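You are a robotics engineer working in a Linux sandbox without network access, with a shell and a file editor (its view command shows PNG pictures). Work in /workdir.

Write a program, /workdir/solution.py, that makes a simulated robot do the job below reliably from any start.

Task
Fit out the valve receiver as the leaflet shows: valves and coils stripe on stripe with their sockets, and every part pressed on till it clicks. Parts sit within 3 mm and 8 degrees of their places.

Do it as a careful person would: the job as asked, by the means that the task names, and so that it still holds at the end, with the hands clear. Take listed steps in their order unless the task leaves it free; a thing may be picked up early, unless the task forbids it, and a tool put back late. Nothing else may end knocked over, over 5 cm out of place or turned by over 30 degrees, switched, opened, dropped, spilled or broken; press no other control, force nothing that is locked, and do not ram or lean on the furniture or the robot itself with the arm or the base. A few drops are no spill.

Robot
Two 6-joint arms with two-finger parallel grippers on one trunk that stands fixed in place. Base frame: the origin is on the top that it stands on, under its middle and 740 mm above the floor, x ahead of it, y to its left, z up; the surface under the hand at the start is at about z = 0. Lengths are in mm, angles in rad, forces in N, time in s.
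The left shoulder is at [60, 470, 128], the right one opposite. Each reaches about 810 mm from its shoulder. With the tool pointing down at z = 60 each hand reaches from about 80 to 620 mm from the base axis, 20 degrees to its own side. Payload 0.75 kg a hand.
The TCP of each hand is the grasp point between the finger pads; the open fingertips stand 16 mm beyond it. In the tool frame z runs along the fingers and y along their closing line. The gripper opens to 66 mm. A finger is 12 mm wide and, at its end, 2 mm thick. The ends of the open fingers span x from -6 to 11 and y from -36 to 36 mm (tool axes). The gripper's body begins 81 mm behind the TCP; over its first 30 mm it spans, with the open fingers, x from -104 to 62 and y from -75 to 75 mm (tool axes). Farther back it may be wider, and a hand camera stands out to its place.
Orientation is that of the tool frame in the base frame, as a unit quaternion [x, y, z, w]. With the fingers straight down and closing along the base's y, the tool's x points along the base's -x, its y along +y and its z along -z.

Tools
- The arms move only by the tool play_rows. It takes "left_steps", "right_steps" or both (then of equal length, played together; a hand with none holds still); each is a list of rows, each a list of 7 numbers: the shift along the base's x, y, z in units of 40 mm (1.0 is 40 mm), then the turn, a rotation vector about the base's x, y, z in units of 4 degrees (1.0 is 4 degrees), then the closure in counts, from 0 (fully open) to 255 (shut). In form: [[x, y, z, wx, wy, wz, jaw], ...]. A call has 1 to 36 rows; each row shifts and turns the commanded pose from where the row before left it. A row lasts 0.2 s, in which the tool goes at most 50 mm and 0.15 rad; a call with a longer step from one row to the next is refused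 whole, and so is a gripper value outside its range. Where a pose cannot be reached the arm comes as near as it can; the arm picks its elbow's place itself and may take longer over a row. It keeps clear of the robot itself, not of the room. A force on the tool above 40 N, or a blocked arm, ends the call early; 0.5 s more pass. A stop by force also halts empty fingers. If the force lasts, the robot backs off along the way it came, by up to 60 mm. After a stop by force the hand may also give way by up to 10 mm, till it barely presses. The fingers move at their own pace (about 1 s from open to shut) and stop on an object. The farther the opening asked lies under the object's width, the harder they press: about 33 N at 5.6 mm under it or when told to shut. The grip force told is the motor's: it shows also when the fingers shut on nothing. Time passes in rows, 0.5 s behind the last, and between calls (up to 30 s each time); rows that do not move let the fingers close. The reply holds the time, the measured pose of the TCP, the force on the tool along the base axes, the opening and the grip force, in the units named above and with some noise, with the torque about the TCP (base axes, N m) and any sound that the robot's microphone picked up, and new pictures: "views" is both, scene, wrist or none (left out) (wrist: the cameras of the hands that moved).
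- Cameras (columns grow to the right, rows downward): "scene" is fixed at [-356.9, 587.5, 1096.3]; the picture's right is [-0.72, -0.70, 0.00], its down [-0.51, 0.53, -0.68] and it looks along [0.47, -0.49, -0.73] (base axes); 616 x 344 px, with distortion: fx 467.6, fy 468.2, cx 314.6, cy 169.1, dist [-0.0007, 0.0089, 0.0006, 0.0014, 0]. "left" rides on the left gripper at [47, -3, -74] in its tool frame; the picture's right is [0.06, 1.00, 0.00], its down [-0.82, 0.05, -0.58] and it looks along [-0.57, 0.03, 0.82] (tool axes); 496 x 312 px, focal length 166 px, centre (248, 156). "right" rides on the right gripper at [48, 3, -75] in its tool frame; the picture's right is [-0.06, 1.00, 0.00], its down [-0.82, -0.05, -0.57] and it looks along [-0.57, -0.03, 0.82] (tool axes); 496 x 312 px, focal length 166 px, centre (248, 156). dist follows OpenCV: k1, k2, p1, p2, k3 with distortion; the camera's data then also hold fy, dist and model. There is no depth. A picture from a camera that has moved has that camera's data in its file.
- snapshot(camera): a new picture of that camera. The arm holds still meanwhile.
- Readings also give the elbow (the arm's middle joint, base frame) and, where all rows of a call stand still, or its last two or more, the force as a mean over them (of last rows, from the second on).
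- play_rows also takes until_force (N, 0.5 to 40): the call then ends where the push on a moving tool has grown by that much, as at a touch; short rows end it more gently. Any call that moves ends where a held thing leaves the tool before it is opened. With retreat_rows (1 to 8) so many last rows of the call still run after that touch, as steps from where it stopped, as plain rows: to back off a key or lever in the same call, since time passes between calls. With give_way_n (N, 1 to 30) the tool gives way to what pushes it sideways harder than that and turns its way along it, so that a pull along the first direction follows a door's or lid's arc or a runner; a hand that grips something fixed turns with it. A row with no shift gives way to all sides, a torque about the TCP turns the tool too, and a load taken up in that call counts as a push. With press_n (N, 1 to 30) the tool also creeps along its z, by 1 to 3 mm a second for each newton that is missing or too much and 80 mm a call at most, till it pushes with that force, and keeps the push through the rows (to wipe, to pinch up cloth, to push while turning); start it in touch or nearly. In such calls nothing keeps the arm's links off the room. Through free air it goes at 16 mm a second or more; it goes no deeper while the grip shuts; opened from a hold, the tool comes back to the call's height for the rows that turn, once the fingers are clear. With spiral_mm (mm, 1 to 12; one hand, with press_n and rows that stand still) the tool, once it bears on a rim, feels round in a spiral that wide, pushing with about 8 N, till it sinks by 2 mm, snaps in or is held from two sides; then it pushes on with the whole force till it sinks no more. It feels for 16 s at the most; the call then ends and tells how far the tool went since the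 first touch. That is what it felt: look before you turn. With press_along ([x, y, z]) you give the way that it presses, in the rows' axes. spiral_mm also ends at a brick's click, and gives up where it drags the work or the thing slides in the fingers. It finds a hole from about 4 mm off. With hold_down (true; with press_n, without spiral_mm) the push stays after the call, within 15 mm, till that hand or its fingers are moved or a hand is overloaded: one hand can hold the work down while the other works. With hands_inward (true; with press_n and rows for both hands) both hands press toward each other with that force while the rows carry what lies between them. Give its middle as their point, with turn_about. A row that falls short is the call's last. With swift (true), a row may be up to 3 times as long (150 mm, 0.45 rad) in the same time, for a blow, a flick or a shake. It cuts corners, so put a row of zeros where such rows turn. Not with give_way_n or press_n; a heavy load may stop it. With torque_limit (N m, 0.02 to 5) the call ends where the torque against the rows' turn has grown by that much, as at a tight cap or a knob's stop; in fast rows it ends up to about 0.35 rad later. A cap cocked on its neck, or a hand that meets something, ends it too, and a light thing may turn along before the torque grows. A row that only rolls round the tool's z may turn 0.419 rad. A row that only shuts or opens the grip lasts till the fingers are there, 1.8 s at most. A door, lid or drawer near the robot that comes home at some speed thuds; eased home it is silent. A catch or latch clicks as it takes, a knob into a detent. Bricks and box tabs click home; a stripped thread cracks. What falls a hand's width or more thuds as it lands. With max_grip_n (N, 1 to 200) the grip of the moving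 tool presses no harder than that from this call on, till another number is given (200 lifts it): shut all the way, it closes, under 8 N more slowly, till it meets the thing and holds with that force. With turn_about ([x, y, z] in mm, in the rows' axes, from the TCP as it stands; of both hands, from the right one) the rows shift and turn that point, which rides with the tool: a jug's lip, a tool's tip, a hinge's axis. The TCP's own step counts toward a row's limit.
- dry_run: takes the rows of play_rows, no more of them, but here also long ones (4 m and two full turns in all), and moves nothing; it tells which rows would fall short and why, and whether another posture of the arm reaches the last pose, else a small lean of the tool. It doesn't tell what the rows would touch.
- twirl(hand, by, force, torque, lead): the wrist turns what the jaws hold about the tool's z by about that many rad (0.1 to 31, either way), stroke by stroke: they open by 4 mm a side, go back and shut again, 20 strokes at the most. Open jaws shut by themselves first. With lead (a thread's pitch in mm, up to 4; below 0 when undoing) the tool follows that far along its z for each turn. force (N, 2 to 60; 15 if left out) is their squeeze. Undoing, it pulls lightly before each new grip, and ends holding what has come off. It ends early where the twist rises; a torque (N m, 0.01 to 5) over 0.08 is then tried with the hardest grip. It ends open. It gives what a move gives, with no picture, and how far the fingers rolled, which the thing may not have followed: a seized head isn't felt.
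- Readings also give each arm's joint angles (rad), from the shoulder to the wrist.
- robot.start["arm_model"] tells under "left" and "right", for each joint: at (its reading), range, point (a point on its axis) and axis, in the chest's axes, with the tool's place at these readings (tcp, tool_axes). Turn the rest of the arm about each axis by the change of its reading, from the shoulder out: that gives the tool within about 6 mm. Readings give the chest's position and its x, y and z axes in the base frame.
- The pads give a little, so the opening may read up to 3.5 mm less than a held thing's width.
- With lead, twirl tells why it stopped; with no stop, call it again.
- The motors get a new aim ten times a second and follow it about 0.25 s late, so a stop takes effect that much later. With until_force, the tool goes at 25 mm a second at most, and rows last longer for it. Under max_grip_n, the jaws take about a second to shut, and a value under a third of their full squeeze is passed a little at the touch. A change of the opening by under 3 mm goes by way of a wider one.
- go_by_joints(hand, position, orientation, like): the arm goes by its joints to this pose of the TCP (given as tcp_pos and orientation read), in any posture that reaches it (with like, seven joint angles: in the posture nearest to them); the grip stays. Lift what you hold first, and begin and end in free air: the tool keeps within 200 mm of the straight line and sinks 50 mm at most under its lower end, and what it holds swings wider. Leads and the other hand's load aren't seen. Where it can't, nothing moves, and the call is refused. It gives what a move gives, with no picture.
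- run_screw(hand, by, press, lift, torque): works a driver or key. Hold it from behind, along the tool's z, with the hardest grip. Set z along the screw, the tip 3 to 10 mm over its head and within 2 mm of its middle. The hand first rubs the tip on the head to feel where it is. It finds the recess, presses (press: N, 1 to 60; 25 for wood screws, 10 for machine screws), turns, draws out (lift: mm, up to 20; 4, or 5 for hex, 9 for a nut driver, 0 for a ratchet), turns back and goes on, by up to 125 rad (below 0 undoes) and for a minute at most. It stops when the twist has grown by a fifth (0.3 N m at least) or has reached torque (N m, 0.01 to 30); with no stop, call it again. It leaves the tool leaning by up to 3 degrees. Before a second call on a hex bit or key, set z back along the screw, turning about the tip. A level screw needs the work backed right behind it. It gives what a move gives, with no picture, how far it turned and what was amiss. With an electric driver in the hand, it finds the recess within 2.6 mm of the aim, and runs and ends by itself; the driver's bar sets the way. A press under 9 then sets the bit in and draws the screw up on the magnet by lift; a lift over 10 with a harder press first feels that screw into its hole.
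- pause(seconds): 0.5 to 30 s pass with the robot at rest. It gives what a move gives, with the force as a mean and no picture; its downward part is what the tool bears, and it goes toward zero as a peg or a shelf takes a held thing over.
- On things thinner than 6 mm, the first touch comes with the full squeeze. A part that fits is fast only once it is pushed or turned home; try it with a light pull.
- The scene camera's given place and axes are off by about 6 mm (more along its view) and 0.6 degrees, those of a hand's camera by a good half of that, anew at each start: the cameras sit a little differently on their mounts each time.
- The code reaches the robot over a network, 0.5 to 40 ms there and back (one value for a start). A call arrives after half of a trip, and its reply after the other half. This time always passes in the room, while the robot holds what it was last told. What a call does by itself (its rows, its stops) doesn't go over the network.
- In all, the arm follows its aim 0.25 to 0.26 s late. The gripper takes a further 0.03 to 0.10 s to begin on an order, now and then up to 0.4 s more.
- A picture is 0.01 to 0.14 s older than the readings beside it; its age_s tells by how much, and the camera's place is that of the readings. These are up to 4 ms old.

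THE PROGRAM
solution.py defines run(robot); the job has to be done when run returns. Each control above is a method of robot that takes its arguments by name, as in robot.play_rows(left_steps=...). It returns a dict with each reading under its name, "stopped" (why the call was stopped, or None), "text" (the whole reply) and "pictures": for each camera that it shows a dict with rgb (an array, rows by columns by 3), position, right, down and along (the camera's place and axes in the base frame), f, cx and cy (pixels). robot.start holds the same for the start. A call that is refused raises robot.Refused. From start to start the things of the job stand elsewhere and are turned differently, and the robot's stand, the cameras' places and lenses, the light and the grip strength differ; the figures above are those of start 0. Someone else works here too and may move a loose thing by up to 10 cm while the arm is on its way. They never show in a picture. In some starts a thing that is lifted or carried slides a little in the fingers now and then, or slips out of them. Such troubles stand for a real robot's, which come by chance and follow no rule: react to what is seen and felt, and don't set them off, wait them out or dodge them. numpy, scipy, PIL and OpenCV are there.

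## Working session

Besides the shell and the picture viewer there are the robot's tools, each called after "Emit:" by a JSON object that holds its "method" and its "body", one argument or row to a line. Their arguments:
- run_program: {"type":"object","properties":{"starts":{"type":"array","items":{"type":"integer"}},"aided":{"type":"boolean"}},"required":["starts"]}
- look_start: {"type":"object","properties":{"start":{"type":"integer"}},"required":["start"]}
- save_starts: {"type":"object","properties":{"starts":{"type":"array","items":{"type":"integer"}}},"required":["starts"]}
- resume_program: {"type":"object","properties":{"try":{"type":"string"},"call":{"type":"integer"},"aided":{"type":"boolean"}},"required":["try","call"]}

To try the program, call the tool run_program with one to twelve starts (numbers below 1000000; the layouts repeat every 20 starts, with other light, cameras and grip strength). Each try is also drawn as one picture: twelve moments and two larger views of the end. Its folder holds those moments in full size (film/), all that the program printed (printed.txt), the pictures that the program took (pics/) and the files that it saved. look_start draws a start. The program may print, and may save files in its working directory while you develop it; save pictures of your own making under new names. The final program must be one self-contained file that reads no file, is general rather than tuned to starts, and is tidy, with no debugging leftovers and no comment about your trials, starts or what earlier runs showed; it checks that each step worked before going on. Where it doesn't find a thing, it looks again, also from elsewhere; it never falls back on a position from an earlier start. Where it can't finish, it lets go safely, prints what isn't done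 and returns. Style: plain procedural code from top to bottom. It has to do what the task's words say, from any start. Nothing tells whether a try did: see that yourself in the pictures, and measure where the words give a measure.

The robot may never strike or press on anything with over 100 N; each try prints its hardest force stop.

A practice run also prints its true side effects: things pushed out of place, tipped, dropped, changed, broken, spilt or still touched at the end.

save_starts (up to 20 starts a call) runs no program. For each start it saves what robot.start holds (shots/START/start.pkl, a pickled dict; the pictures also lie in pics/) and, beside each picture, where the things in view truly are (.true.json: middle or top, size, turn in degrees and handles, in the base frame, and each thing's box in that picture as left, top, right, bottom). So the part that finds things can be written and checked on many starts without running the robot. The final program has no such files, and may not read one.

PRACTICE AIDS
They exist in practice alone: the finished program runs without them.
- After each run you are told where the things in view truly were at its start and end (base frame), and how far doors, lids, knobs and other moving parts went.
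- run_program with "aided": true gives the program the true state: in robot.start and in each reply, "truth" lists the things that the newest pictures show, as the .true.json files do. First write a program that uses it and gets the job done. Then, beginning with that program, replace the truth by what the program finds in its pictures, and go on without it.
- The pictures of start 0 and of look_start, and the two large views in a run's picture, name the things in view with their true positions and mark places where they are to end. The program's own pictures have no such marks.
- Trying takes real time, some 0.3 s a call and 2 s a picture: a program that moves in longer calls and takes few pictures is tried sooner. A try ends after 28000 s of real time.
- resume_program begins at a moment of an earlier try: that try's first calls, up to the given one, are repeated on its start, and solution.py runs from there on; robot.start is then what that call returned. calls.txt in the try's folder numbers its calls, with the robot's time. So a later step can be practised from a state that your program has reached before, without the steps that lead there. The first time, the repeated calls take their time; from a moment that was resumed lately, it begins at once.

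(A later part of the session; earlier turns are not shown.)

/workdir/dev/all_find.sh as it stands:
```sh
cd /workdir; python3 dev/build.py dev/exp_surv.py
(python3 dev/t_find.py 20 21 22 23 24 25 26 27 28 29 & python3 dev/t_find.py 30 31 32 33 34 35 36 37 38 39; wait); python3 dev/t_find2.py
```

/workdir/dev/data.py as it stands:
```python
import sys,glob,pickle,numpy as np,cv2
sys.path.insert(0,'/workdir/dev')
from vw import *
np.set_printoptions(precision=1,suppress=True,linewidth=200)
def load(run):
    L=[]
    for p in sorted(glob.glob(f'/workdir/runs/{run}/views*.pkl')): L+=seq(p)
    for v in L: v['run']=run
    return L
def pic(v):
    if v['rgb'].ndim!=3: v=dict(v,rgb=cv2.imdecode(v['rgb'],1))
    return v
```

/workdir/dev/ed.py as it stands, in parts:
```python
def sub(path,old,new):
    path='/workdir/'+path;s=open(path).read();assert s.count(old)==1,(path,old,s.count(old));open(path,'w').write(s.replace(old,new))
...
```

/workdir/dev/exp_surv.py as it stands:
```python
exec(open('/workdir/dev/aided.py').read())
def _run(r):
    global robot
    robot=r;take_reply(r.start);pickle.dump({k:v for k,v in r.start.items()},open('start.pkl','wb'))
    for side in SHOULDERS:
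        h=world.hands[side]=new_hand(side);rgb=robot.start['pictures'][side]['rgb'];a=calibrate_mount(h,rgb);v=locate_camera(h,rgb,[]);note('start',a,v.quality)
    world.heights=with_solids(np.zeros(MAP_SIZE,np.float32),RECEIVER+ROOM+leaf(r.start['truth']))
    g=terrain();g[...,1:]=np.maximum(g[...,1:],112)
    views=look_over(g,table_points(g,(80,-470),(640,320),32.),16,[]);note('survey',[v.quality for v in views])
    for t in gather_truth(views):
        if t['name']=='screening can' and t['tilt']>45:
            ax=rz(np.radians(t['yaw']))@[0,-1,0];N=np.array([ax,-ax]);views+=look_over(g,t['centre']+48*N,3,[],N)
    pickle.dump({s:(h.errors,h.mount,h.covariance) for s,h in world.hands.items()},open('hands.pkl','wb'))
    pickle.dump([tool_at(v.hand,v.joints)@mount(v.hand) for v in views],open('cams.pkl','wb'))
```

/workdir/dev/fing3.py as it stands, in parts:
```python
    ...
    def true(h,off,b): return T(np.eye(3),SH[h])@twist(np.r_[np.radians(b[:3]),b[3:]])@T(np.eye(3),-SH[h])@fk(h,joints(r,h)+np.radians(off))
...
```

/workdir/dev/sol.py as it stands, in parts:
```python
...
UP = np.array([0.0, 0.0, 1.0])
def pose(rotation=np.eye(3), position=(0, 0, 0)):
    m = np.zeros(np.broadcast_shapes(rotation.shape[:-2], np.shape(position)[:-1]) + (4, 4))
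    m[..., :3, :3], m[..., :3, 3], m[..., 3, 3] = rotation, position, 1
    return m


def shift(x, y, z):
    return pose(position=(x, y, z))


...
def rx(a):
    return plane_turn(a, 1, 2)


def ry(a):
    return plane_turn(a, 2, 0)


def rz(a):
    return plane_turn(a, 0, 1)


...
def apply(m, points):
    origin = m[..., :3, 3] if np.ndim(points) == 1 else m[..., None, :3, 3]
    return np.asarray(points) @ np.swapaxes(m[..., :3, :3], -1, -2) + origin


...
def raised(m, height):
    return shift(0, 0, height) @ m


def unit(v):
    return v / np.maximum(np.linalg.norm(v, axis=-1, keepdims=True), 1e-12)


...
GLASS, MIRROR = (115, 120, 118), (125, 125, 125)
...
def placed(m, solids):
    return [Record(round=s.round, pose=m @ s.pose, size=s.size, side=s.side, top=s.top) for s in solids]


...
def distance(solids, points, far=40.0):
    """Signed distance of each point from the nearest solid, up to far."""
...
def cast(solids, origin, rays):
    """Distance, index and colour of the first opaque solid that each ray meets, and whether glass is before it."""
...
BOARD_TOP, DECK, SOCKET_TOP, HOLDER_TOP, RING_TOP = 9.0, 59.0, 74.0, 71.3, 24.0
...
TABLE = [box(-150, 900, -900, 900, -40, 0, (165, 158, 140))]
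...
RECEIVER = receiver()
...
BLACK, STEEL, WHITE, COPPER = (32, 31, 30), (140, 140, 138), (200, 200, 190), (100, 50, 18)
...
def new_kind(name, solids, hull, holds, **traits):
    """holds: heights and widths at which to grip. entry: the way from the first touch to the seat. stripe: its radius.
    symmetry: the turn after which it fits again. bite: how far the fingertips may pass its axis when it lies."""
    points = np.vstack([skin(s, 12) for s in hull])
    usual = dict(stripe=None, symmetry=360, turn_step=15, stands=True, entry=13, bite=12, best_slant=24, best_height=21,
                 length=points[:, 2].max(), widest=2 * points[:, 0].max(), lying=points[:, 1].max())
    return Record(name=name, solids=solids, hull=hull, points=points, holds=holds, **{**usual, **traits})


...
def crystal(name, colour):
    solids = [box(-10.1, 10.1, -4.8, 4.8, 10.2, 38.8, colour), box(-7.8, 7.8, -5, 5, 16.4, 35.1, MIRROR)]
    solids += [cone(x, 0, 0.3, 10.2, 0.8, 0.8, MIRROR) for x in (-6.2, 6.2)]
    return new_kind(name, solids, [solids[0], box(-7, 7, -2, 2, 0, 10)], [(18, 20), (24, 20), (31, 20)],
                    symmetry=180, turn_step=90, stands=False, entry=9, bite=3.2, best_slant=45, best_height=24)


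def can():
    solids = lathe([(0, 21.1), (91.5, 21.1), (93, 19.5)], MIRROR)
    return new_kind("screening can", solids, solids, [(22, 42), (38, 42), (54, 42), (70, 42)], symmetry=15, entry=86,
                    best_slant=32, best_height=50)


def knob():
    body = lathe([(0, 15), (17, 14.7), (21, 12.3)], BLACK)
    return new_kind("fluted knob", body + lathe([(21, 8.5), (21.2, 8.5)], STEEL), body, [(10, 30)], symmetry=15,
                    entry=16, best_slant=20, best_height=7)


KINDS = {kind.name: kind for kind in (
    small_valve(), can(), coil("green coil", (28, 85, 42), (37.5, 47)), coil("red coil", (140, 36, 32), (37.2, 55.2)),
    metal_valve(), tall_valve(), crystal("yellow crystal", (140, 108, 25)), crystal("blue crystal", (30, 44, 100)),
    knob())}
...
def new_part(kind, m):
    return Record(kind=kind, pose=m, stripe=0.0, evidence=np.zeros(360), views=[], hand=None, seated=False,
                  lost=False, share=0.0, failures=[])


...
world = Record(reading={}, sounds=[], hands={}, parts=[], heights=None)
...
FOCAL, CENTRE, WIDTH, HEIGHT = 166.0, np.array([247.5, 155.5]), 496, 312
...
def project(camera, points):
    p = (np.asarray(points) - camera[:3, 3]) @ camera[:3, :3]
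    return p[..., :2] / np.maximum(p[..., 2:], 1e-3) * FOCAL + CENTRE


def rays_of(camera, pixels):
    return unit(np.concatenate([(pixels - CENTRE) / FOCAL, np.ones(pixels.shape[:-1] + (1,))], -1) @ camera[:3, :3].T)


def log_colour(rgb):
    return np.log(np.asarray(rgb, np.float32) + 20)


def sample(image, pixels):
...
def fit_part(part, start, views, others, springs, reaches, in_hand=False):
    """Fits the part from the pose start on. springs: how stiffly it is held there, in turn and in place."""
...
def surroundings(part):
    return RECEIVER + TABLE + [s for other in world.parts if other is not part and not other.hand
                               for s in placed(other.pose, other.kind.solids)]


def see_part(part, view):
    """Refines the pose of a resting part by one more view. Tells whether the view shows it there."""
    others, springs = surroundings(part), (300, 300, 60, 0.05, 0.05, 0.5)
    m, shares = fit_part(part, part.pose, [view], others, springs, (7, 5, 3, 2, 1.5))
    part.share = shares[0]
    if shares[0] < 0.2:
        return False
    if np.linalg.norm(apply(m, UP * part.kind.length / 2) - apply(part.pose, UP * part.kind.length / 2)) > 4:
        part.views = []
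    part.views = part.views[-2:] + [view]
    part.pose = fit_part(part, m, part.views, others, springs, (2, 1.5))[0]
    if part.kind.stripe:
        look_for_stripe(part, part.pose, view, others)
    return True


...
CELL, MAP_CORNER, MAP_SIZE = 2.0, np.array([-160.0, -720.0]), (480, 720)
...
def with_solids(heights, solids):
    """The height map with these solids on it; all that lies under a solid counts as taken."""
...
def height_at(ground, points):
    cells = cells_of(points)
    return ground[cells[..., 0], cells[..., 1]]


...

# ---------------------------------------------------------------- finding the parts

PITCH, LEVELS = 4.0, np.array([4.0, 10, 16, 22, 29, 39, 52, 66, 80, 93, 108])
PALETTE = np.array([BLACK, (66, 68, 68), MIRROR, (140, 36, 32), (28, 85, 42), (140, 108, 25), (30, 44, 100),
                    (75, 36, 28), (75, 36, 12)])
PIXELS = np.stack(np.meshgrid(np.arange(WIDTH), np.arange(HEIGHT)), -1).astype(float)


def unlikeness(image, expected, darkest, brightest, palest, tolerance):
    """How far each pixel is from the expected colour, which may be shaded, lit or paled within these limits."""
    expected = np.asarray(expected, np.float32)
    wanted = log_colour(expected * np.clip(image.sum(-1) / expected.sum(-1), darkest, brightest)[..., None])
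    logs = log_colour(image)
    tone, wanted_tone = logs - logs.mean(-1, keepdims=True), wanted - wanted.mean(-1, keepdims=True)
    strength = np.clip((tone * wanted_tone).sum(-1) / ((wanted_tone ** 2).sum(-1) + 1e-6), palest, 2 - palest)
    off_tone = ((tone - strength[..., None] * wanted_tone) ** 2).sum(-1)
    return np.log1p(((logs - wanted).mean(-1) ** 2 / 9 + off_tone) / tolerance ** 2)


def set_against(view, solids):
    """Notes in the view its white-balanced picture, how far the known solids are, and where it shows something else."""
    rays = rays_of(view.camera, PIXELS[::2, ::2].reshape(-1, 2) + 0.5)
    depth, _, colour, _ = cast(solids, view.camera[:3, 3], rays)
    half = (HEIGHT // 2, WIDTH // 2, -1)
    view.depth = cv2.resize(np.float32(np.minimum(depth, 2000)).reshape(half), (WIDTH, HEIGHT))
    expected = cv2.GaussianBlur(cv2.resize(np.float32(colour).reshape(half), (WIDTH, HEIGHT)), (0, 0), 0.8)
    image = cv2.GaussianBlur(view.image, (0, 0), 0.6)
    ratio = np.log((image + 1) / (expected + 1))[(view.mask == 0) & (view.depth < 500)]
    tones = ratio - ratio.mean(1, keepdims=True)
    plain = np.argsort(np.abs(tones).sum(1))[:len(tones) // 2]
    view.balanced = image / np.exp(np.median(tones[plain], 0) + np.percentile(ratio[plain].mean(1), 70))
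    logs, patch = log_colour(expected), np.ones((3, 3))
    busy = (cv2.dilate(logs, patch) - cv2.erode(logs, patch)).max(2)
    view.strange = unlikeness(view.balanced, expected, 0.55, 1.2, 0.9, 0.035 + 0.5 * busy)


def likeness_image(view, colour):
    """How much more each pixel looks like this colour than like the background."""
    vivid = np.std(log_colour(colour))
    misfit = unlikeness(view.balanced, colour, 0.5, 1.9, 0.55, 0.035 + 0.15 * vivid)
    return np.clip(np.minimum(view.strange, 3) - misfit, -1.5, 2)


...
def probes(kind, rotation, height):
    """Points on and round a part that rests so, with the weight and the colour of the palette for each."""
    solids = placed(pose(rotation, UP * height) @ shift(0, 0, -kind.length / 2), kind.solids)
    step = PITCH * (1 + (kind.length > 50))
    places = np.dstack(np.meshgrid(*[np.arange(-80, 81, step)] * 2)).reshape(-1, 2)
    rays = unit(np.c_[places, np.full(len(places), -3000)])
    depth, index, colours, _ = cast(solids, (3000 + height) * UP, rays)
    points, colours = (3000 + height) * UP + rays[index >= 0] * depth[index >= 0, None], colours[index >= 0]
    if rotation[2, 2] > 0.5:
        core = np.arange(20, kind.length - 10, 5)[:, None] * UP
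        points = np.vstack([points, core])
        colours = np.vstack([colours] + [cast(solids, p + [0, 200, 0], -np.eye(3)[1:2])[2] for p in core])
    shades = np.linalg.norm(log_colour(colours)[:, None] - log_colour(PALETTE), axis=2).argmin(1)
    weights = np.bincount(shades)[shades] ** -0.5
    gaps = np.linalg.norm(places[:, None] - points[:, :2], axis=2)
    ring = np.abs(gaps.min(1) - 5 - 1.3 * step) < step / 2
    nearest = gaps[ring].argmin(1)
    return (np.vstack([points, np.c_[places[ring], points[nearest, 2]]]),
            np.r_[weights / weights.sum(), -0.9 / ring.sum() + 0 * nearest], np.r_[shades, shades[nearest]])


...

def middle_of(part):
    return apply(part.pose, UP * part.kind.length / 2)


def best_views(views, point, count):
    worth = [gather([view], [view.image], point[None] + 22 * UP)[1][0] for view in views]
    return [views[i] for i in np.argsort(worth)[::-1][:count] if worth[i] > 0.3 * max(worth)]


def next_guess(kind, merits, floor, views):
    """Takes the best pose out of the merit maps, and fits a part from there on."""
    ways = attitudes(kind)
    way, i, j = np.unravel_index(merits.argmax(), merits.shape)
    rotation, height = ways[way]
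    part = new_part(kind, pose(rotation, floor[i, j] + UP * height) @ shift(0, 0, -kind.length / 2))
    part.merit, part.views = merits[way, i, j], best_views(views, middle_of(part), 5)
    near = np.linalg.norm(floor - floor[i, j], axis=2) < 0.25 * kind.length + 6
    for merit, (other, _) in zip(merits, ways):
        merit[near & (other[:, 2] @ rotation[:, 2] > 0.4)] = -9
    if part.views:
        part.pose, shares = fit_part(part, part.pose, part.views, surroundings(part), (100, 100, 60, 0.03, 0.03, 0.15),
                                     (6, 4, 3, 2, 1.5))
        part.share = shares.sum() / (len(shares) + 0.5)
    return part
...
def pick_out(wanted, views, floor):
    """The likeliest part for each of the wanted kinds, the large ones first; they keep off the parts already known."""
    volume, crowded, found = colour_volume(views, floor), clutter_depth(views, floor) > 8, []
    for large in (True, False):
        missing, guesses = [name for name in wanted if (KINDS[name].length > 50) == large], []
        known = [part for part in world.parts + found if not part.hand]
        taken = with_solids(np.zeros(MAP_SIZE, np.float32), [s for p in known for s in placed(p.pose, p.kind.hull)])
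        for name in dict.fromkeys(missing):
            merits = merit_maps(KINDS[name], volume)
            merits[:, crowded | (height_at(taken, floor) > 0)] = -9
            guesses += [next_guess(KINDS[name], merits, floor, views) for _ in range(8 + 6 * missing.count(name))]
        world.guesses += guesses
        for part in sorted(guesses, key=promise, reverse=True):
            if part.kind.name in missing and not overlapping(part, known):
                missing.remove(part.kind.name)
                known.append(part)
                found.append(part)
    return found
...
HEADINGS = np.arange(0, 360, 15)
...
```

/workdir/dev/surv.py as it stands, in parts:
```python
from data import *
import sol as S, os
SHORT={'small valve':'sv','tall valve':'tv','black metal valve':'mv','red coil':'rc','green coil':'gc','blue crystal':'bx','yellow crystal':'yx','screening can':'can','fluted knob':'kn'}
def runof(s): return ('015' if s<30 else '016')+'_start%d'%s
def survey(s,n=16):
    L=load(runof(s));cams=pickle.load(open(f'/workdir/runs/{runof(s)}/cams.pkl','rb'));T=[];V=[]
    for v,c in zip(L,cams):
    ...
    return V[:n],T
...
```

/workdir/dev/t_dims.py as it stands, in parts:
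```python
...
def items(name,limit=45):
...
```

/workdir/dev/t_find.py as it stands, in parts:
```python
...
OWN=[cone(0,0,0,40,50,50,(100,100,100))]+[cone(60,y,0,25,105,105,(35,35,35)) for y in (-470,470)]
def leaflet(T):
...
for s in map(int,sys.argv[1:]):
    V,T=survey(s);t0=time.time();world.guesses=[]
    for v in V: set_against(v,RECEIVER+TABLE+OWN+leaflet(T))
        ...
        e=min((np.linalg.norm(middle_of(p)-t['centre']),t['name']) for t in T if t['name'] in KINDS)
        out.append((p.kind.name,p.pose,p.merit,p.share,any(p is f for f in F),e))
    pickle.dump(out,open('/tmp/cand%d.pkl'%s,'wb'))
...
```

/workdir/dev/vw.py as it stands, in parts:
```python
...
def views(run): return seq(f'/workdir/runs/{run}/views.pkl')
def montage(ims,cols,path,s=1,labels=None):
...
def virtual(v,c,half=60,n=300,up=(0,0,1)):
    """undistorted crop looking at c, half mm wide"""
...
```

View /workdir/v/m.png

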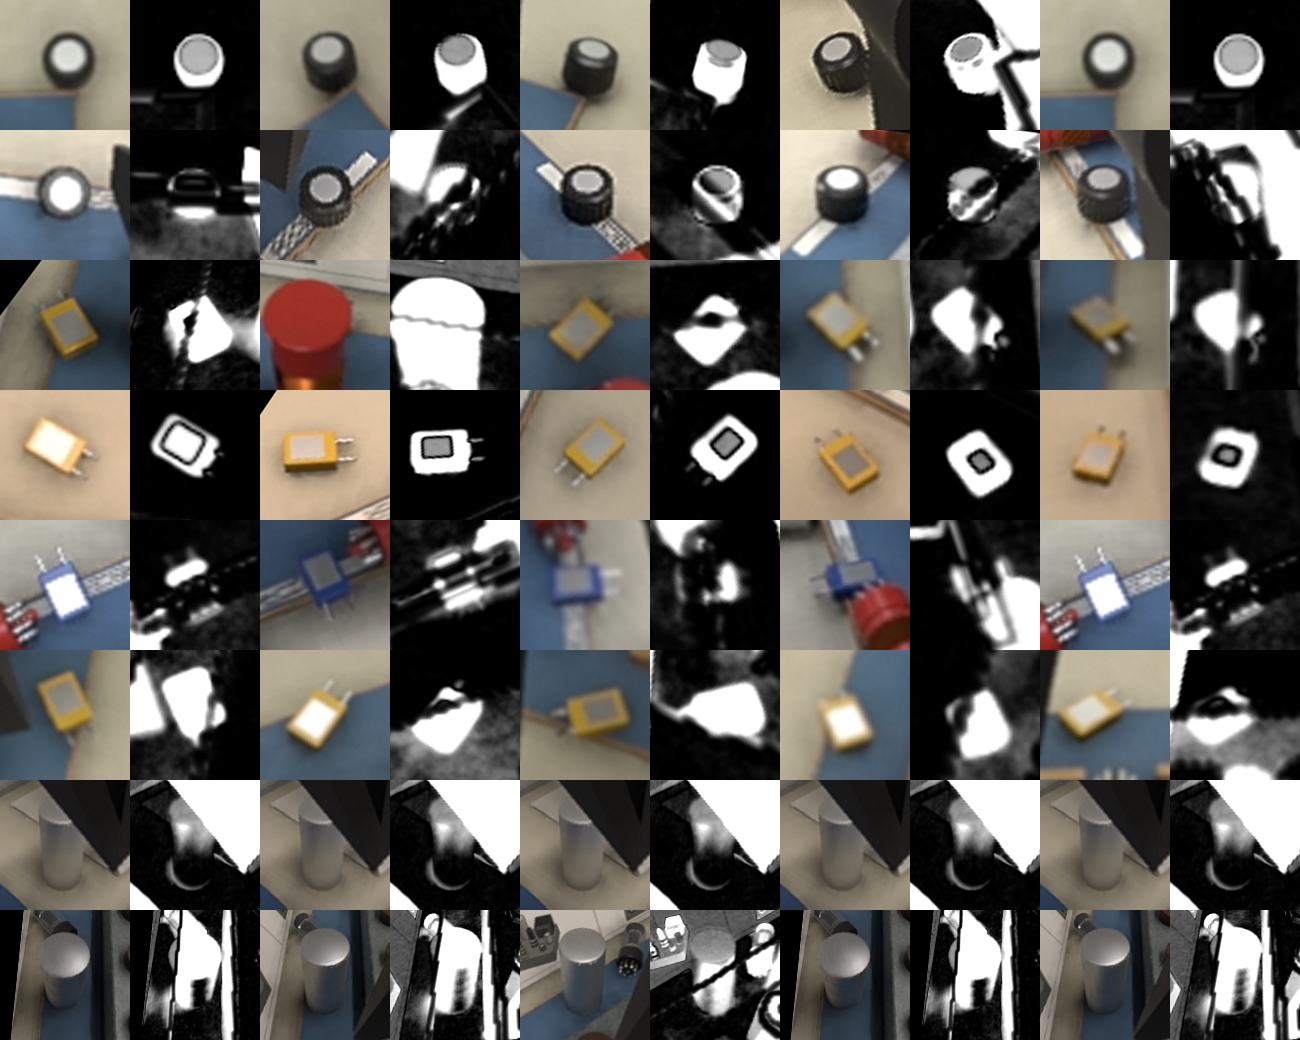

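```bash
cd /workdir; python3 - <<'E'
import sys;sys.path.insert(0,'/workdir/dev')
from ed import *
sub('src/57_finding.py','''    view.strange = unlikeness(view.balanced, expected, 0.55, 1.2, 0.9, 0.035 + 0.5 * busy)
''','''    view.strange = np.min([unlikeness(view.balanced, np.roll(expected, offset, (0, 1)), 0.55, 1.2, 0.9, 0.035 + 0.07 * busy)
                           for offset in ((0, 0), (1, 1), (1, -1), (-1, 1), (-1, -1))], 0)
''')
sub('src/57_finding.py','(0, 0), 0.8)','(0, 0), 1.0)')
sub('src/57_finding.py','''    return np.clip(np.minimum(view.strange, 3) - misfit, -1.5, 2)
''','''    return cv2.dilate(np.clip(np.minimum(view.strange, 3) - misfit, -1.5, 2), np.ones((1 + 2 * (vivid > 0.2),) * 2))
''')
sub('src/57_finding.py','weights = np.bincount(shades)[shades] ** -0.5','weights = np.bincount(shades)[shades] ** -0.5 * (0.3 + np.std(log_colour(PALETTE), 1)[shades])')
sub('src/57_finding.py','''        taken = with_solids(np.zeros(MAP_SIZE, np.float32), [s for p in known for s in placed(p.pose, p.kind.hull)])
''','''        taken = with_solids(world.heights, [s for p in known for s in placed(shift(0, 0, 30) @ p.pose, p.kind.hull)])
''')
sub('src/57_finding.py','(height_at(taken, floor) > 0)','(height_at(taken, floor) > floor[..., 2] + 22)')
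sub('dev/t_find.py','world.guesses=[]','world.guesses=[];world.heights=with_solids(np.zeros(MAP_SIZE,np.float32),RECEIVER+OWN+leaflet(T))')
E
python3 dev/build.py dev/exp_surv.py; cat > /tmp/a.py <<'E'
import sys;sys.path.insert(0,'/workdir/dev')
from surv import *
from sol import *
TR=pickle.load(open('/workdir/dev/true.pkl','rb'))
for n,c in (('yellow crystal',5),('blue crystal',6)):
  X=[]
  for s in range(20,40,3):
    V,T=survey(s)
    for v in V: set_against(v,RECEIVER+TABLE)
    t=[t for t in TR[s] if t[0]==n][0]
    for v in best_views(V,np.array(t[4]['centre'],float),2):
        px=np.rint(project(v.camera,np.array(t[4]['centre']))).astype(int);P=v.balanced[max(px[1]-9,0):px[1]+10,max(px[0]-9,0):px[0]+10].reshape(-1,3)
        L=log_colour(P);k=np.argsort((L[:,2]-L[:,:2].mean(1))*(1 if c==5 else -1))[5:30];X.append(P[k].mean(0))
        print(P[k].mean(0).astype(int),'%.1f'%likeness_image(v,PALETTE[c])[px[1]-9:px[1]+10,px[0]-9:px[0]+10].mean(),end=' ')
  print()
E
python3 /tmp/a.py; sh dev/all_find.sh
```

```text
[151 123  63] 0.6 [169 141  81] 0.3 [124 100  40] 1.1 [145  44  35] -0.1 [179 150  82] 0.5 [169 142  73] 0.4 [167 148 104] -0.1 [99 77 24] 1.0 [129 107  59] 0.1 [135 109  43] 0.5 [156 126  47] 1.2 [162 138  78] 0.8 [160 130  52] 1.1 [189 160  96] 0.3 
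[ 62  75 109] 0.6 [34 47 78] 1.0 [111 117 142] -0.0 [ 74  84 117] 0.3 [27 39 67] 0.6 [19 33 63] 1.2 [42 51 77] 0.6 [ 54  65 102] 0.8 [ 51  68 116] 0.8 [43 56 91] 0.6 [ 43  61 107] 1.1 [36 50 82] 1.0 [28 42 76] 1.2 [31 47 84] 1.3 
16 s
16 s
== small valve miss [] ranks [4, 5, 6, 8] WRONG 23:5sv 39:6sv
 true  0.24/1.1(39) 0.33/1.1(23) 0.30/1.4(37) 0.39/1.0(39) 0.38/1.1(26) 0.34/1.3(38)
 false 0.34/1.3mv(25) 0.35/1.2mv(33) 0.32/1.3mv(21) 0.33/1.3mv(20) void 0.20/1.1-(37) 0.23/0.9-(28) 0.24/0.8-(28)
== screening can miss [] ranks [2, 2, 3, 16] WRONG
 true  0.37/0.1(29) 0.39/0.9(26) 0.47/0.7(20) 0.47/0.7(31) 0.41/1.1(39) 0.46/0.9(27)
 false 0.40/1.0tv(28) 0.37/1.0tv(28) 0.34/0.8tv(22) 0.32/0.8tv(22) void 0.30/0.6-(25) 0.26/0.5-(32) 0.28/0.4-(28)
== green coil miss [] ranks [0, 0, 0, 0] WRONG
 true  0.35/1.0(27) 0.29/1.6(20) 0.29/1.7(29) 0.29/1.7(26) 0.43/1.2(21) 0.35/1.7(35)
 false 0.25/0.4mv(29) 0.24/0.3mv(30) 0.20/0.4mv(31) 0.21/0.3mv(32) void 0.17/0.5-(21) 0.18/0.3-(25) 0.15/0.4-(21)
== red coil miss [] ranks [0, 1, 1, 1] WRONG
 true  0.29/1.7(20) 0.41/1.3(25) 0.39/1.5(28) 0.37/1.8(38) 0.40/1.7(36) 0.43/1.5(23)
 false 0.14/0.7yx(30) 0.11/0.8-(27) 0.12/0.8-(30) 0.11/0.8-(23) void 0.11/0.8-(27) 0.12/0.8-(30) 0.11/0.8-(23)
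== black metal valve miss [37] ranks [0, 0, 1, 2] WRONG 34:6mv 37:18mv
 true  0.35/1.0(34) 0.46/1.1(27) 0.46/1.1(38) 0.52/1.0(24) 0.49/1.1(21) 0.45/1.4(36)
 false 0.33/0.9sv(38) 0.33/0.7sv(39) 0.37/0.5sv(27) 0.26/0.9sv(21) void 0.20/0.5-(32) 0.17/0.6-(38) 0.18/0.6-(32)
== tall valve miss [] ranks [0, 0, 0, 0] WRONG 20:6tv
 true  0.25/1.5(20) 0.32/1.1(26) 0.32/1.2(37) 0.30/1.4(32) 0.34/1.2(36) 0.33/1.3(22)
 false 0.39/0.9can(23) 0.30/0.7mv(39) 0.22/1.1rc(21) 0.26/0.7mv(25) void 0.22/0.8-(27) 0.16/0.9-(38) 0.19/0.7-(30)
== yellow crystal miss [] ranks [0, 0, 0, 1] WRONG 33:14yx 37:5yx
 true  0.20/0.8(23) 0.22/1.1(24) 0.26/1.0(38) 0.26/1.0(20) 0.25/1.1(33) 0.28/1.2(37)
 false 0.30/0.5kn(38) 0.29/0.6kn(30) 0.28/0.6kn(38) 0.28/0.6kn(21) void 0.19/0.9-(25) 0.20/0.8-(25) 0.25/0.6-(39)
== blue crystal miss [37] ranks [1, 1, 1, 1] WRONG 21:12bx 28:14bx 37:42kn 39:10bx
 true  0.23/1.1(39) 0.25/1.2(21) 0.32/1.2(20) 0.38/1.1(29) 0.37/1.2(26) 0.32/1.4(35)
 false 0.31/1.0-(25) 0.31/0.9kn(21) 0.28/1.0kn(32) 0.27/1.0kn(32) void 0.31/1.0-(25) 0.24/1.1-(39) 0.23/1.0-(25)
== fluted knob miss [] ranks [3, 4, 8, 15] WRONG 38:5kn
 true  0.40/0.8(24) 0.46/0.5(38) 0.51/0.5(26) 0.51/0.6(31) 0.56/0.4(30) 0.54/0.5(22)
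 false 0.30/0.6-(31) 0.27/0.6mv(37) 0.30/0.4-(30) 0.28/0.5-(39) void 0.30/0.6-(31) 0.30/0.4-(30) 0.28/0.5-(39)
```

```bash
cd /workdir; cat > /tmp/a.py <<'E'
import sys;sys.path.insert(0,'/workdir/dev')
from surv import *
from sol import *
TR=pickle.load(open('/workdir/dev/true.pkl','rb'));ims=[];lab=[]
for s in (20,37,39):
    V,T=survey(s,30)
    for t in TR[s]:
        if t[0]=='screening can' and t[4]['tilt']>45:
            for z,sg in ((0,-1),(93,1)):
                c=apply(t[1],UP*z);n=sg*t[1][:3,2]
                ok=[(unit(v.camera[:3,3]-c)@n,i) for i,v in enumerate(V) if sample(v.mask,project(v.camera,c[None]))[0]<.1 and (c-v.camera[:3,3])@v.camera[:3,2]>0]
                for f,i in (sorted(ok)[::-1]*5)[:5]:
                    ims.append(virtual(dict(camera=V[i].camera,rgb=V[i].rgb),c,40,150)[0]);lab.append('%d z%d v%d %.2f'%(s,z,i,f))
montage(ims,10,'/workdir/v/m.png',1,lab)
E
python3 /tmp/a.py
```

```text
(no output)
```

View /workdir/v/m.png

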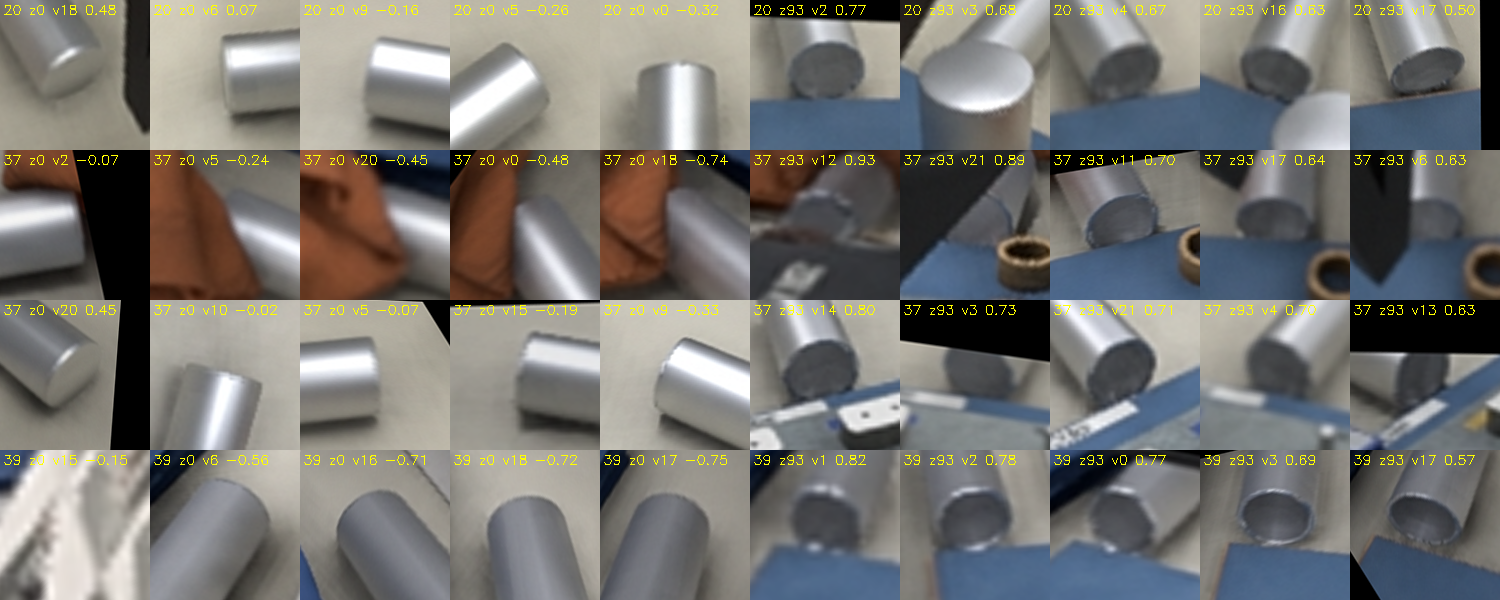

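```bash
cd /workdir; python3 - <<'E'
import sys;sys.path.insert(0,'/workdir/dev')
from ed import *
open('/workdir/src/43_colours.py','w').write('''# ---------------------------------------------------------------- colours

PIXELS = np.stack(np.meshgrid(np.arange(0.5, WIDTH, 2), np.arange(0.5, HEIGHT, 2)), -1)
PALETTE = np.array([BLACK, (66, 68, 68), MIRROR, (140, 36, 32), (28, 85, 42), (140, 108, 25), (30, 44, 100),
                    (75, 36, 28), (75, 36, 12)], np.float32)
VIVID = np.std(log_colour(PALETTE), 1)
PITCH = 4.0


def unlikeness(image, expected, darkest, brightest, palest, tolerance):
    """How far each pixel is from the expected colour, which may be shaded, lit or paled within these limits."""
    wanted = log_colour(expected * np.clip(image.sum(-1) / expected.sum(-1), darkest, brightest)[..., None])
    logs = log_colour(image)
    tone, wanted_tone = logs - logs.mean(-1, keepdims=True), wanted - wanted.mean(-1, keepdims=True)
    strength = np.clip((tone * wanted_tone).sum(-1) / ((wanted_tone ** 2).sum(-1) + 1e-6), palest, 2 - palest)
    off_tone = ((tone - strength[..., None] * wanted_tone) ** 2).sum(-1)
    return np.log1p(((logs - wanted).mean(-1) ** 2 / 9 + off_tone) / tolerance ** 2)


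def set_against(view, solids):
    """Notes in the view how far the solids are, its white-balanced picture, and where that shows something else."""
    depth, _, colour, _ = cast(solids, view.camera[:3, 3], rays_of(view.camera, PIXELS).reshape(-1, 3))
    view.depth, expected = (cv2.resize(np.float32(values).reshape(*PIXELS.shape[:2], -1), (WIDTH, HEIGHT))
                            for values in (np.minimum(depth, 2000), colour))
    image, expected = cv2.GaussianBlur(view.image, (0, 0), 0.6), cv2.GaussianBlur(expected, (0, 0), 1.0)
    ratio = np.log((image + 1) / (expected + 1))[view.mask == 0][::7]
    tones = ratio - ratio.mean(1, keepdims=True)
    plain = np.argsort(np.abs(tones).sum(1) + view.depth[view.mask == 0][::7] / 2000)[:len(tones) // 3]
    view.balanced = image / np.exp(np.median(tones[plain], 0) + np.percentile(ratio[plain].mean(1), 70))
    tolerance = 0.035 + 0.07 * cv2.morphologyEx(log_colour(expected), cv2.MORPH_GRADIENT, np.ones((3, 3))).max(2)
    view.strange = np.min([unlikeness(view.balanced, np.roll(expected, offset, (0, 1)), 0.55, 1.2, 0.9, tolerance)
                           for offset in ((0, 0), (1, 1), (1, -1), (-1, 1), (-1, -1))], 0).clip(0, 3)


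def likeness(colours, strange, shade):
    """How much more these colours look like a shade of the palette than like the background."""
    return np.clip(strange - unlikeness(colours, PALETTE[shade], 0.5, 1.9, 0.55, 0.035 + 0.15 * VIVID[shade]), -1.5, 2)


def sight(view, points):
    """Where the view shows these points, and how well."""
    pixels, back = project(view.camera, points), view.camera[:3, 3] - points
    far = np.linalg.norm(back, axis=-1)
    seen = (1 - sample(view.mask, pixels)) * (sample(view.depth, pixels) > far - 6) * (back @ view.camera[:3, 2] < 0)
    return pixels, np.float32(seen * np.minimum(250 / far, 1.2) ** 2 * np.clip(back[..., 2] / far / 0.3 - 1.3, 0, 1))


def probes(kind, rotation):
    """Points on and round a part that is turned so, from its middle, with a weight and a shade for each."""
    solids = placed(pose(rotation) @ shift(0, 0, -kind.length / 2), kind.solids)
    step = PITCH * (1 + (kind.length > 50))
    places = np.dstack(np.meshgrid(*[np.arange(-80, 81, step)] * 2)).reshape(-1, 2)
    rays = unit(np.c_[places, np.full(len(places), -3000)])
    depth, index, colours, _ = cast(solids, 3000 * UP, rays)
    points, colours = 3000 * UP + rays[index >= 0] * depth[index >= 0, None], colours[index >= 0]
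    if rotation[2, 2] > 0.9:
        core = (np.arange(20, kind.length - 10, 5) - kind.length / 2)[:, None] * rotation[:, 2]
        points = np.vstack([points, core])
        colours = np.vstack([colours] + [cast(solids, p + [0, 200, 0], -np.eye(3)[1:2])[2] for p in core])
    shades = np.linalg.norm(log_colour(colours)[:, None] - log_colour(PALETTE), axis=2).argmin(1)
    weights = (0.3 + VIVID[shades]) / np.sqrt(np.bincount(shades)[shades])
    gaps = np.linalg.norm(places[:, None] - points[:, :2], axis=2)
    ring = np.abs(gaps.min(1) - 5 - 1.3 * step) < step / 2
    nearest = gaps[ring].argmin(1)
    return (np.vstack([points, np.c_[places[ring], points[nearest, 2]]]),
            np.r_[weights / weights.sum(), np.full(len(nearest), -0.9 / len(nearest))], np.r_[shades, shades[nearest]])


def colour_merit(kind, m, views):
    """How much the colours in the views speak for a part of this kind at m."""
    points, weights, shades = probes(kind, m[:3, :3])
    total, seen = np.zeros(len(points)), 0.4
    for view in views:
        pixels, worth = sight(view, points + apply(m, UP * kind.length / 2))
        total += worth * likeness(sample(view.balanced, pixels), sample(view.strange, pixels), shades)
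        seen = seen + worth
    return weights @ np.where(weights > 0, total / seen, np.maximum(total / seen, 0))


def pin_sign(m, view):
    """How clearly the view shows a crystal's two pins below m."""
    across = np.arange(-1.5, 1.6, 0.5)[:, None] + [-3, 0, 3]
    points = np.array([[[[(x + dx, 0, z) for z in (2, 4, 6)] for dx in row] for row in across] for x in (-6.2, 6.2)])
    pixels, worth = sight(view, apply(m, points.reshape(-1, 3)).reshape(points.shape))
    left, middle, right = np.moveaxis(log_colour(sample(view.image, pixels)).mean(-1), 2, 0)
    ridges = np.maximum(np.minimum(middle - left, middle - right), np.minimum(left - middle, right - middle))
    return worth.min() * np.clip(6 * ridges.mean(2).min(0).max(), 0, 1)


def mouth_sign(m, view):
    """How much the foot of a can at m looks open: dull grey, where a closed end would mirror the ground."""
    points = apply(m, rz(np.arange(0, 6.2, 0.4)) @ [10, 0, 0])
    pixels, worth = sight(view, points)
    rays = unit(points - view.camera[:3, 3])
    facing = rays @ m[:3, 2]
    mirrored = cast(RECEIVER + TABLE, m[:3, 3], rays - 2 * facing[:, None] * m[:3, 2])[2]
    colours = sample(view.balanced, pixels)
    signs = unlikeness(colours, mirrored, 0.6, 1.1, 0.5, 0.04) - unlikeness(colours, PALETTE[1], 0.6, 1.25, 1, 0.04)
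    return np.mean(worth * (facing > 0.35) * signs.clip(-1, 1))


''')
open('/workdir/src/57_finding.py','w').write('''# ---------------------------------------------------------------- finding the parts

LEVELS = np.array([4.0, 10, 16, 22, 29, 39, 52, 66, 80, 93, 108])


def fused(views, images, points):
    """For each point the weighted mean of what the views' images hold where they show it, and the sum of weights."""
    total, weights = 0, 0
    for view, image in zip(views, images):
        pixels, worth = sight(view, points)
        total, weights = total + sample(image, pixels) * worth[..., None], weights + worth
    return total / (weights[..., None] + 0.4), weights


def floor_between(low, high):
    """A grid of points on the table, the board and the deck, with the board's edge smoothed to a ramp."""
    places = np.dstack(np.meshgrid(*[np.arange(a, b, PITCH) for a, b in zip(low, high)], indexing="ij"))
    heights = height_at(with_solids(np.zeros(MAP_SIZE, np.float32), RECEIVER[:2]), places)
    ramped = cv2.GaussianBlur(np.minimum(heights, BOARD_TOP), (0, 0), 2.5)
    return np.dstack([places, np.where(heights > BOARD_TOP, heights, ramped)])


def clutter_depth(views, floor):
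    """How deep each point of the floor lies within a wide stretch that is unseen or covered by something unknown."""
    strange, weights = fused(views, [view.strange[..., None] for view in views], floor + 8 * UP)
    covered = (strange[..., 0] * (weights + 0.4) >= 2.2 * weights) | (weights < 0.05)
    disc = cv2.getStructuringElement(cv2.MORPH_ELLIPSE, (17, 17))
    return cv2.distanceTransform(cv2.morphologyEx(np.uint8(covered), cv2.MORPH_OPEN, disc), cv2.DIST_L2, 3) * PITCH


def colour_volume(views, floor):
    """For each shade of the palette, each level and each point of the floor, how much the views speak for it."""
    def images():
        for view in views:
            yield np.dstack([cv2.dilate(likeness(view.balanced, view.strange, shade), np.ones((1 + 2 * (vivid > 0.2),) * 2))
                             for shade, vivid in enumerate(VIVID)])

    volume = fused(views, images(), floor + LEVELS[:, None, None, None] * UP)[0]
    return np.pad(np.moveaxis(volume, -1, 0), [(0, 0), (0, 0), (20, 20), (20, 20)])


def attitudes(kind):
    """The ways in which a part may rest: its turn, and the height of its middle."""
    spins = rz(np.radians(HEADINGS))
    upright = [(spin, kind.length / 2) for spin in spins[:12 if kind.turn_step == 90 else 1]]
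    return upright + [(spin @ rx(np.pi / 2), kind.lying) for spin in spins]


def merit_maps(kind, volume):
    """For each attitude and each point of the floor, how much the colours speak for a part of this kind."""
    maps = np.zeros((len(attitudes(kind)), *np.subtract(volume.shape[2:], 40)), np.float32)
    for merit, (rotation, height) in zip(maps, attitudes(kind)):
        for point, weight, shade in zip(*probes(kind, rotation)):
            i, j = np.rint(point[:2] / PITCH).astype(int) + 20
            layer = volume[shade, np.abs(LEVELS - height - point[2]).argmin(), i:i + len(merit), j:j + merit.shape[1]]
            merit += weight * (layer if weight > 0 else np.maximum(layer, 0))
    return maps


def best_views(views, point, count):
    worth = [sight(view, point + [[0, 0, 22], [15, 0, 22], [-15, 0, 22], [0, 15, 22], [0, -15, 22]])[1].mean()
             for view in views]
    return [views[i] for i in np.argsort(worth)[::-1][:count] if worth[i] > 0.3 * max(worth)]


def next_guess(kind, merits, floor, views):
    """Takes the best pose out of the merit maps, and fits a part from there on."""
    ways = attitudes(kind)
    way, i, j = np.unravel_index(merits.argmax(), merits.shape)
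    rotation, height = ways[way]
    part = new_part(kind, pose(rotation, floor[i, j] + UP * height) @ shift(0, 0, -kind.length / 2))
    near = np.linalg.norm(floor - floor[i, j], axis=2) < 0.25 * kind.length + 6
    for merit, (other, _) in zip(merits, ways):
        merit[near & (other[:, 2] @ rotation[:, 2] > 0.4)] = -9
    part.views = best_views(views, middle_of(part), 5)
    if part.views:
        part.pose, part.promise = judge(part, part.pose, part.views, (6, 4, 3, 2, 1.5))
    return part


def overlapping(part, others):
    axis = apply(part.pose, np.linspace(0.25, 0.85, 4)[:, None] * part.kind.length * UP)
    return distance([s for other in others for s in placed(other.pose, other.kind.hull)], axis).min() < 3


def pick_out(wanted, views, floor):
    """The likeliest part for each of the wanted kinds, the large ones first; they keep off the parts already known."""
    volume, crowded, found = colour_volume(views, floor), clutter_depth(views, floor) > 8, []
    for narrowest, widest in ((31, 99), (25, 31), (0, 25)):
        missing = [name for name in wanted if narrowest < KINDS[name].widest + 9 * (KINDS[name].length > 50) <= widest]
        known, guesses = [part for part in world.parts + found if not part.hand], []
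        taken = with_solids(world.heights, [s for part in known for s in placed(raised(part.pose, 30), part.kind.hull)])
        for name in dict.fromkeys(missing):
            merits = merit_maps(KINDS[name], volume)
            merits[:, crowded | (height_at(taken, floor) > floor[..., 2] + 22)] = -9
            guesses += [next_guess(KINDS[name], merits, floor, views) for _ in range(8 + 6 * missing.count(name))]
        world.guesses += guesses
        for part in sorted(guesses, key=lambda guess: -guess.promise):
            if part.kind.name in missing and part.views and not overlapping(part, known):
                missing.remove(part.kind.name)
                known.append(part)
                found.append(part)
                tell_ends(part, views)
    return found
''')
sub('src/45_fitting.py','def see_part(part, view):','''def middle_of(part):
    return apply(part.pose, UP * part.kind.length / 2)


def judge(part, start, views, reaches):
    """Fits the resting part to the views from start on. Returns its pose, and how well edges and colours agree."""
    m, shares = fit_part(part, start, views, surroundings(part), (100, 100, 60, 0.03, 0.03, 0.15), reaches)
    return m, shares.sum() / (len(shares) + 0.2) + 0.2 * colour_merit(part.kind, m, views)


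def tell_ends(part, views):
    """Turns a lying part end for end if the views speak for that."""
    kind, options = part.kind, []
    if abs(part.pose[2, 2]) < 0.5:
        for start in (part.pose, part.pose @ pose(ry(np.pi), UP * (kind.length + kind.pins))):
            m, promise = judge(part, start, part.views, (4, 3, 2, 1.5))
            sign = mouth_sign if kind.pins == 0 else pin_sign if kind.turn_step == 90 else lambda *_: 0
            options.append((promise + 0.2 * sum(sign(m, view) for view in views), m, promise))
        part.ends = options[0][0] - options[1][0]
        _, part.pose, part.promise = max(options, key=lambda option: option[0])


def see_part(part, view):''')
sub('src/20_things.py','best_height=21,\n','best_height=21,\n                 pins=14.7,')
sub('src/20_things.py',"symmetry=180, turn_step=90,","symmetry=180, turn_step=90, pins=10.2,")
sub('src/20_things.py',"symmetry=15, entry=86,","symmetry=15, entry=86, pins=0,")
sub('src/20_things.py',"entry=16, best_slant=20","entry=16, pins=0.1, best_slant=20")
sub('src/20_things.py',"lost=False, share=0.0,","lost=False, share=0.0, promise=0.0, ends=1.0,")
sub('dev/t_find.py','p.merit,p.share,any','p.ends,p.promise,any')
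E
cat > dev/t_find2.py <<'E'
from surv import *
from sol import *
C={s:pickle.load(open('/tmp/cand%d.pkl'%s,'rb')) for s in range(20,40)};TR=pickle.load(open('/workdir/dev/true.pkl','rb'))
for n in KINDS:
    good=[];bad=[];wrong=[];ends=[]
    for s,L in C.items():
        L=[x for x in L if x[0]==n]
        good+=[(x[3],s) for x in L if x[4]];ends+=[(abs(x[2]),s) for x in L if x[4] and x[2]!=1]
        bad+=[(x[3],SHORT[x[5][1]] if x[5][0]<45 else '-',s) for x in L if not(x[5][1]==n and x[5][0]<45)]
        wrong+=['%d:%.0f%s'%(s,x[5][0],SHORT[x[5][1]]) for x in L if x[4] and (x[5][0]>5 or x[5][1]!=n)]
    print('==',n,'WRONG',*wrong,'  ends',*['%.2f(%d)'%e for e in sorted(ends)[:5]])
    print(' true ',*['%.2f(%d)'%g for g in sorted(good)[:5]],'med %.2f'%np.median([g[0] for g in good]),' false',*['%.2f%s(%d)'%b for b in sorted(bad)[::-1][:3]],'void',*['%.2f%s(%d)'%b for b in sorted([b for b in bad if b[1]=='-'])[::-1][:3]])
print([(s,x[1][:3,2].round(1),x[1][:3,3].round()) for s,L in C.items() for x in L if x[4] and x[0]=='screening can' and x[1][2,2]<.5])
E
sh dev/all_find.sh
```

```text
17 s
15 s
== small valve WRONG 39:5sv   ends 0.15(37) 0.25(23) 0.25(39) 0.29(22) 0.36(32)
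 true  0.55(39) 0.55(37) 0.55(23) 0.56(39) 0.63(38) med 0.79  false 0.63mv(25) 0.62mv(39) 0.61mv(33) void 0.46-(25) 0.46-(25) 0.43-(28)
== screening can WRONG 29:6can   ends 0.11(37) 0.14(37) 0.25(39) 0.35(20)
 true  0.37(29) 0.50(20) 0.60(26) 0.64(31) 0.65(27) med 0.80  false 0.58tv(28) 0.56tv(39) 0.55tv(39) void 0.47-(25) 0.43-(32) 0.42-(22)
== green coil WRONG   ends 0.26(26) 0.28(29) 0.30(24) 0.31(35) 0.32(20)
 true  0.52(27) 0.61(20) 0.62(26) 0.63(29) 0.65(24) med 0.72  false 0.32mv(33) 0.30mv(30) 0.29-(21) void 0.29-(21) 0.21-(25) 0.20-(30)
== red coil WRONG   ends 0.02(20) 0.06(31) 0.08(37) 0.08(38) 0.11(32)
 true  0.62(20) 0.68(25) 0.70(28) 0.71(38) 0.75(36) med 0.78  false 0.31-(20) 0.28-(29) 0.28-(30) void 0.31-(20) 0.28-(29) 0.28-(30)
== black metal valve WRONG 34:6mv 37:18mv   ends 0.04(37) 0.09(38) 0.17(36) 0.18(34) 0.20(35)
 true  0.57(37) 0.68(34) 0.69(38) 0.72(28) 0.78(21) med 0.83  false 0.52sv(38) 0.49sv(21) 0.48sv(39) void 0.35-(32) 0.34-(38) 0.33-(21)
== tall valve WRONG 20:6tv   ends 0.34(23) 0.34(20) 0.38(27) 0.42(37) 0.42(36)
 true  0.51(20) 0.65(32) 0.65(33) 0.66(36) 0.68(23) med 0.73  false 0.61can(23) 0.43rc(21) 0.43mv(39) void 0.42-(27) 0.35-(30) 0.35-(25)
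== yellow crystal WRONG 37:5yx   ends 0.10(20) 0.12(37) 0.13(33) 0.19(31) 0.28(38)
 true  0.43(20) 0.43(37) 0.46(38) 0.46(33) 0.47(23) med 0.56  false 0.37-(39) 0.36-(25) 0.34-(24) void 0.37-(39) 0.36-(25) 0.34-(24)
== blue crystal WRONG 37:42kn 39:10bx   ends 0.06(21) 0.13(39) 0.31(29) 0.36(28) 0.36(31)
 true  0.40(37) 0.43(39) 0.50(21) 0.54(20) 0.59(29) med 0.72  false 0.48-(23) 0.46-(25) 0.45-(25) void 0.48-(23) 0.46-(25) 0.45-(25)
== fluted knob WRONG 30:159can 38:5kn   ends 0.06(30)
 true  0.33(30) 0.59(24) 0.60(38) 0.66(39) 0.66(31) med 0.77  false 0.50mv(37) 0.50mv(37) 0.48-(31) void 0.48-(31) 0.44-(33) 0.41-(33)
[(20, array([-1. , -0.2,  0. ]), array([207., 145.,  20.])), (37, array([-0.,  1.,  0.]), array([335., 228.,  20.])), (37, array([-1. ,  0.2,  0. ]), array([207.,  -4.,  20.])), (39, array([1., 0., 0.]), array([545., 203.,  19.]))]
```

```bash
cd /workdir; cat > /tmp/a.py <<'E'
import sys;sys.path.insert(0,'/workdir/dev')
from surv import *
from sol import *
TR=pickle.load(open('/workdir/dev/true.pkl','rb'))
for s,n in ((30,'fluted knob'),(37,'blue crystal'),(23,'blue crystal'),(25,'blue crystal'),(39,'blue crystal')):
    print(s,n,[t[4]['centre'] for t in TR[s] if t[0]==n])
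    print('   ',' '.join('(%d,%d,%d%s %.2f)'%(*apply(x[1],UP*KINDS[n].length/2),'u' if x[1][2,2]>.7 else '',x[3]) for x in pickle.load(open('/tmp/cand%d.pkl'%s,'rb')) if x[0]==n)[:430])
E
python3 /tmp/a.py
```

```text
30 fluted knob [[351.0, 252.0, 11.0], [222.0, -78.0, 20.0]]
    (350,254,12u 0.92) (572,18,14 0.19) (543,-356,17 0.28) (542,-357,16 0.25) (572,17,10u 0.19) (570,17,14 0.18) (573,14,14 0.23) (575,-139,16 0.23) (571,14,14 0.18) (576,-149,15 0.29) (567,-149,10u 0.03) (543,-357,15 0.23) (580,-138,17 0.33) (570,-130,15 0.14) (542,-352,17 0.25) (572,5,15 0.10) (552,-349,14 0.28) (382,346,14 0.07) (383,348,14 0.11) (578,-150,15 0.18)
37 blue crystal [[215.0, -79.0, 14.0]]
    (473,8,27u 0.40) (476,-148,28u 0.18) (415,258,18u 0.28) (476,-178,28u 0.22) (469,-135,28u 0.29) (475,-160,28u 0.14) (409,348,20u 0.18) (472,-120,27u 0.25) (430,255,19u 0.24) (446,257,19u 0.20) (472,-90,28u 0.32) (465,256,19u 0.20) (532,255,20u 0.22) (409,307,19u 0.21)
23 blue crystal [[192.0, -119.0, 5.0]]
    (190,-119,5 0.67) (475,-155,28u 0.26) (475,-169,27u 0.23) (191,-108,6 0.42) (413,262,18u 0.32) (475,-137,28u 0.26) (476,-186,28u 0.22) (196,-116,6 0.29) (475,-123,28u 0.31) (431,260,19u 0.23) (469,-66,29u 0.16) (412,300,19u 0.27) (474,-103,28u 0.48) (450,259,19u 0.23)
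25 blue crystal [[555.0, -398.0, 5.0]]
    (555,-401,5 0.86) (556,-389,5 0.57) (552,-395,4 0.32) (408,349,18u 0.46) (414,260,17u 0.40) (480,-186,28u 0.28) (559,-393,5 0.27) (473,-153,28u 0.21) (411,292,17u 0.32) (473,-115,28u 0.33) (412,276,17u 0.34) (406,316,19u 0.27) (409,332,18u 0.45) (471,-100,28u 0.26)
39 blue crystal [[210.0, -349.0, 13.0]]
    (407,346,19u 0.22) (208,-347,7 0.35) (415,258,16u 0.37) (205,-344,5 0.43) (473,-153,28u 0.22) (203,-351,6 0.35) (475,-184,28u 0.18) (473,-136,28u 0.30) (199,-346,6 0.24) (453,257,19u 0.20) (475,-170,28u 0.23) (473,-120,27u 0.41) (475,255,20u 0.18) (410,309,18u 0.24)
```

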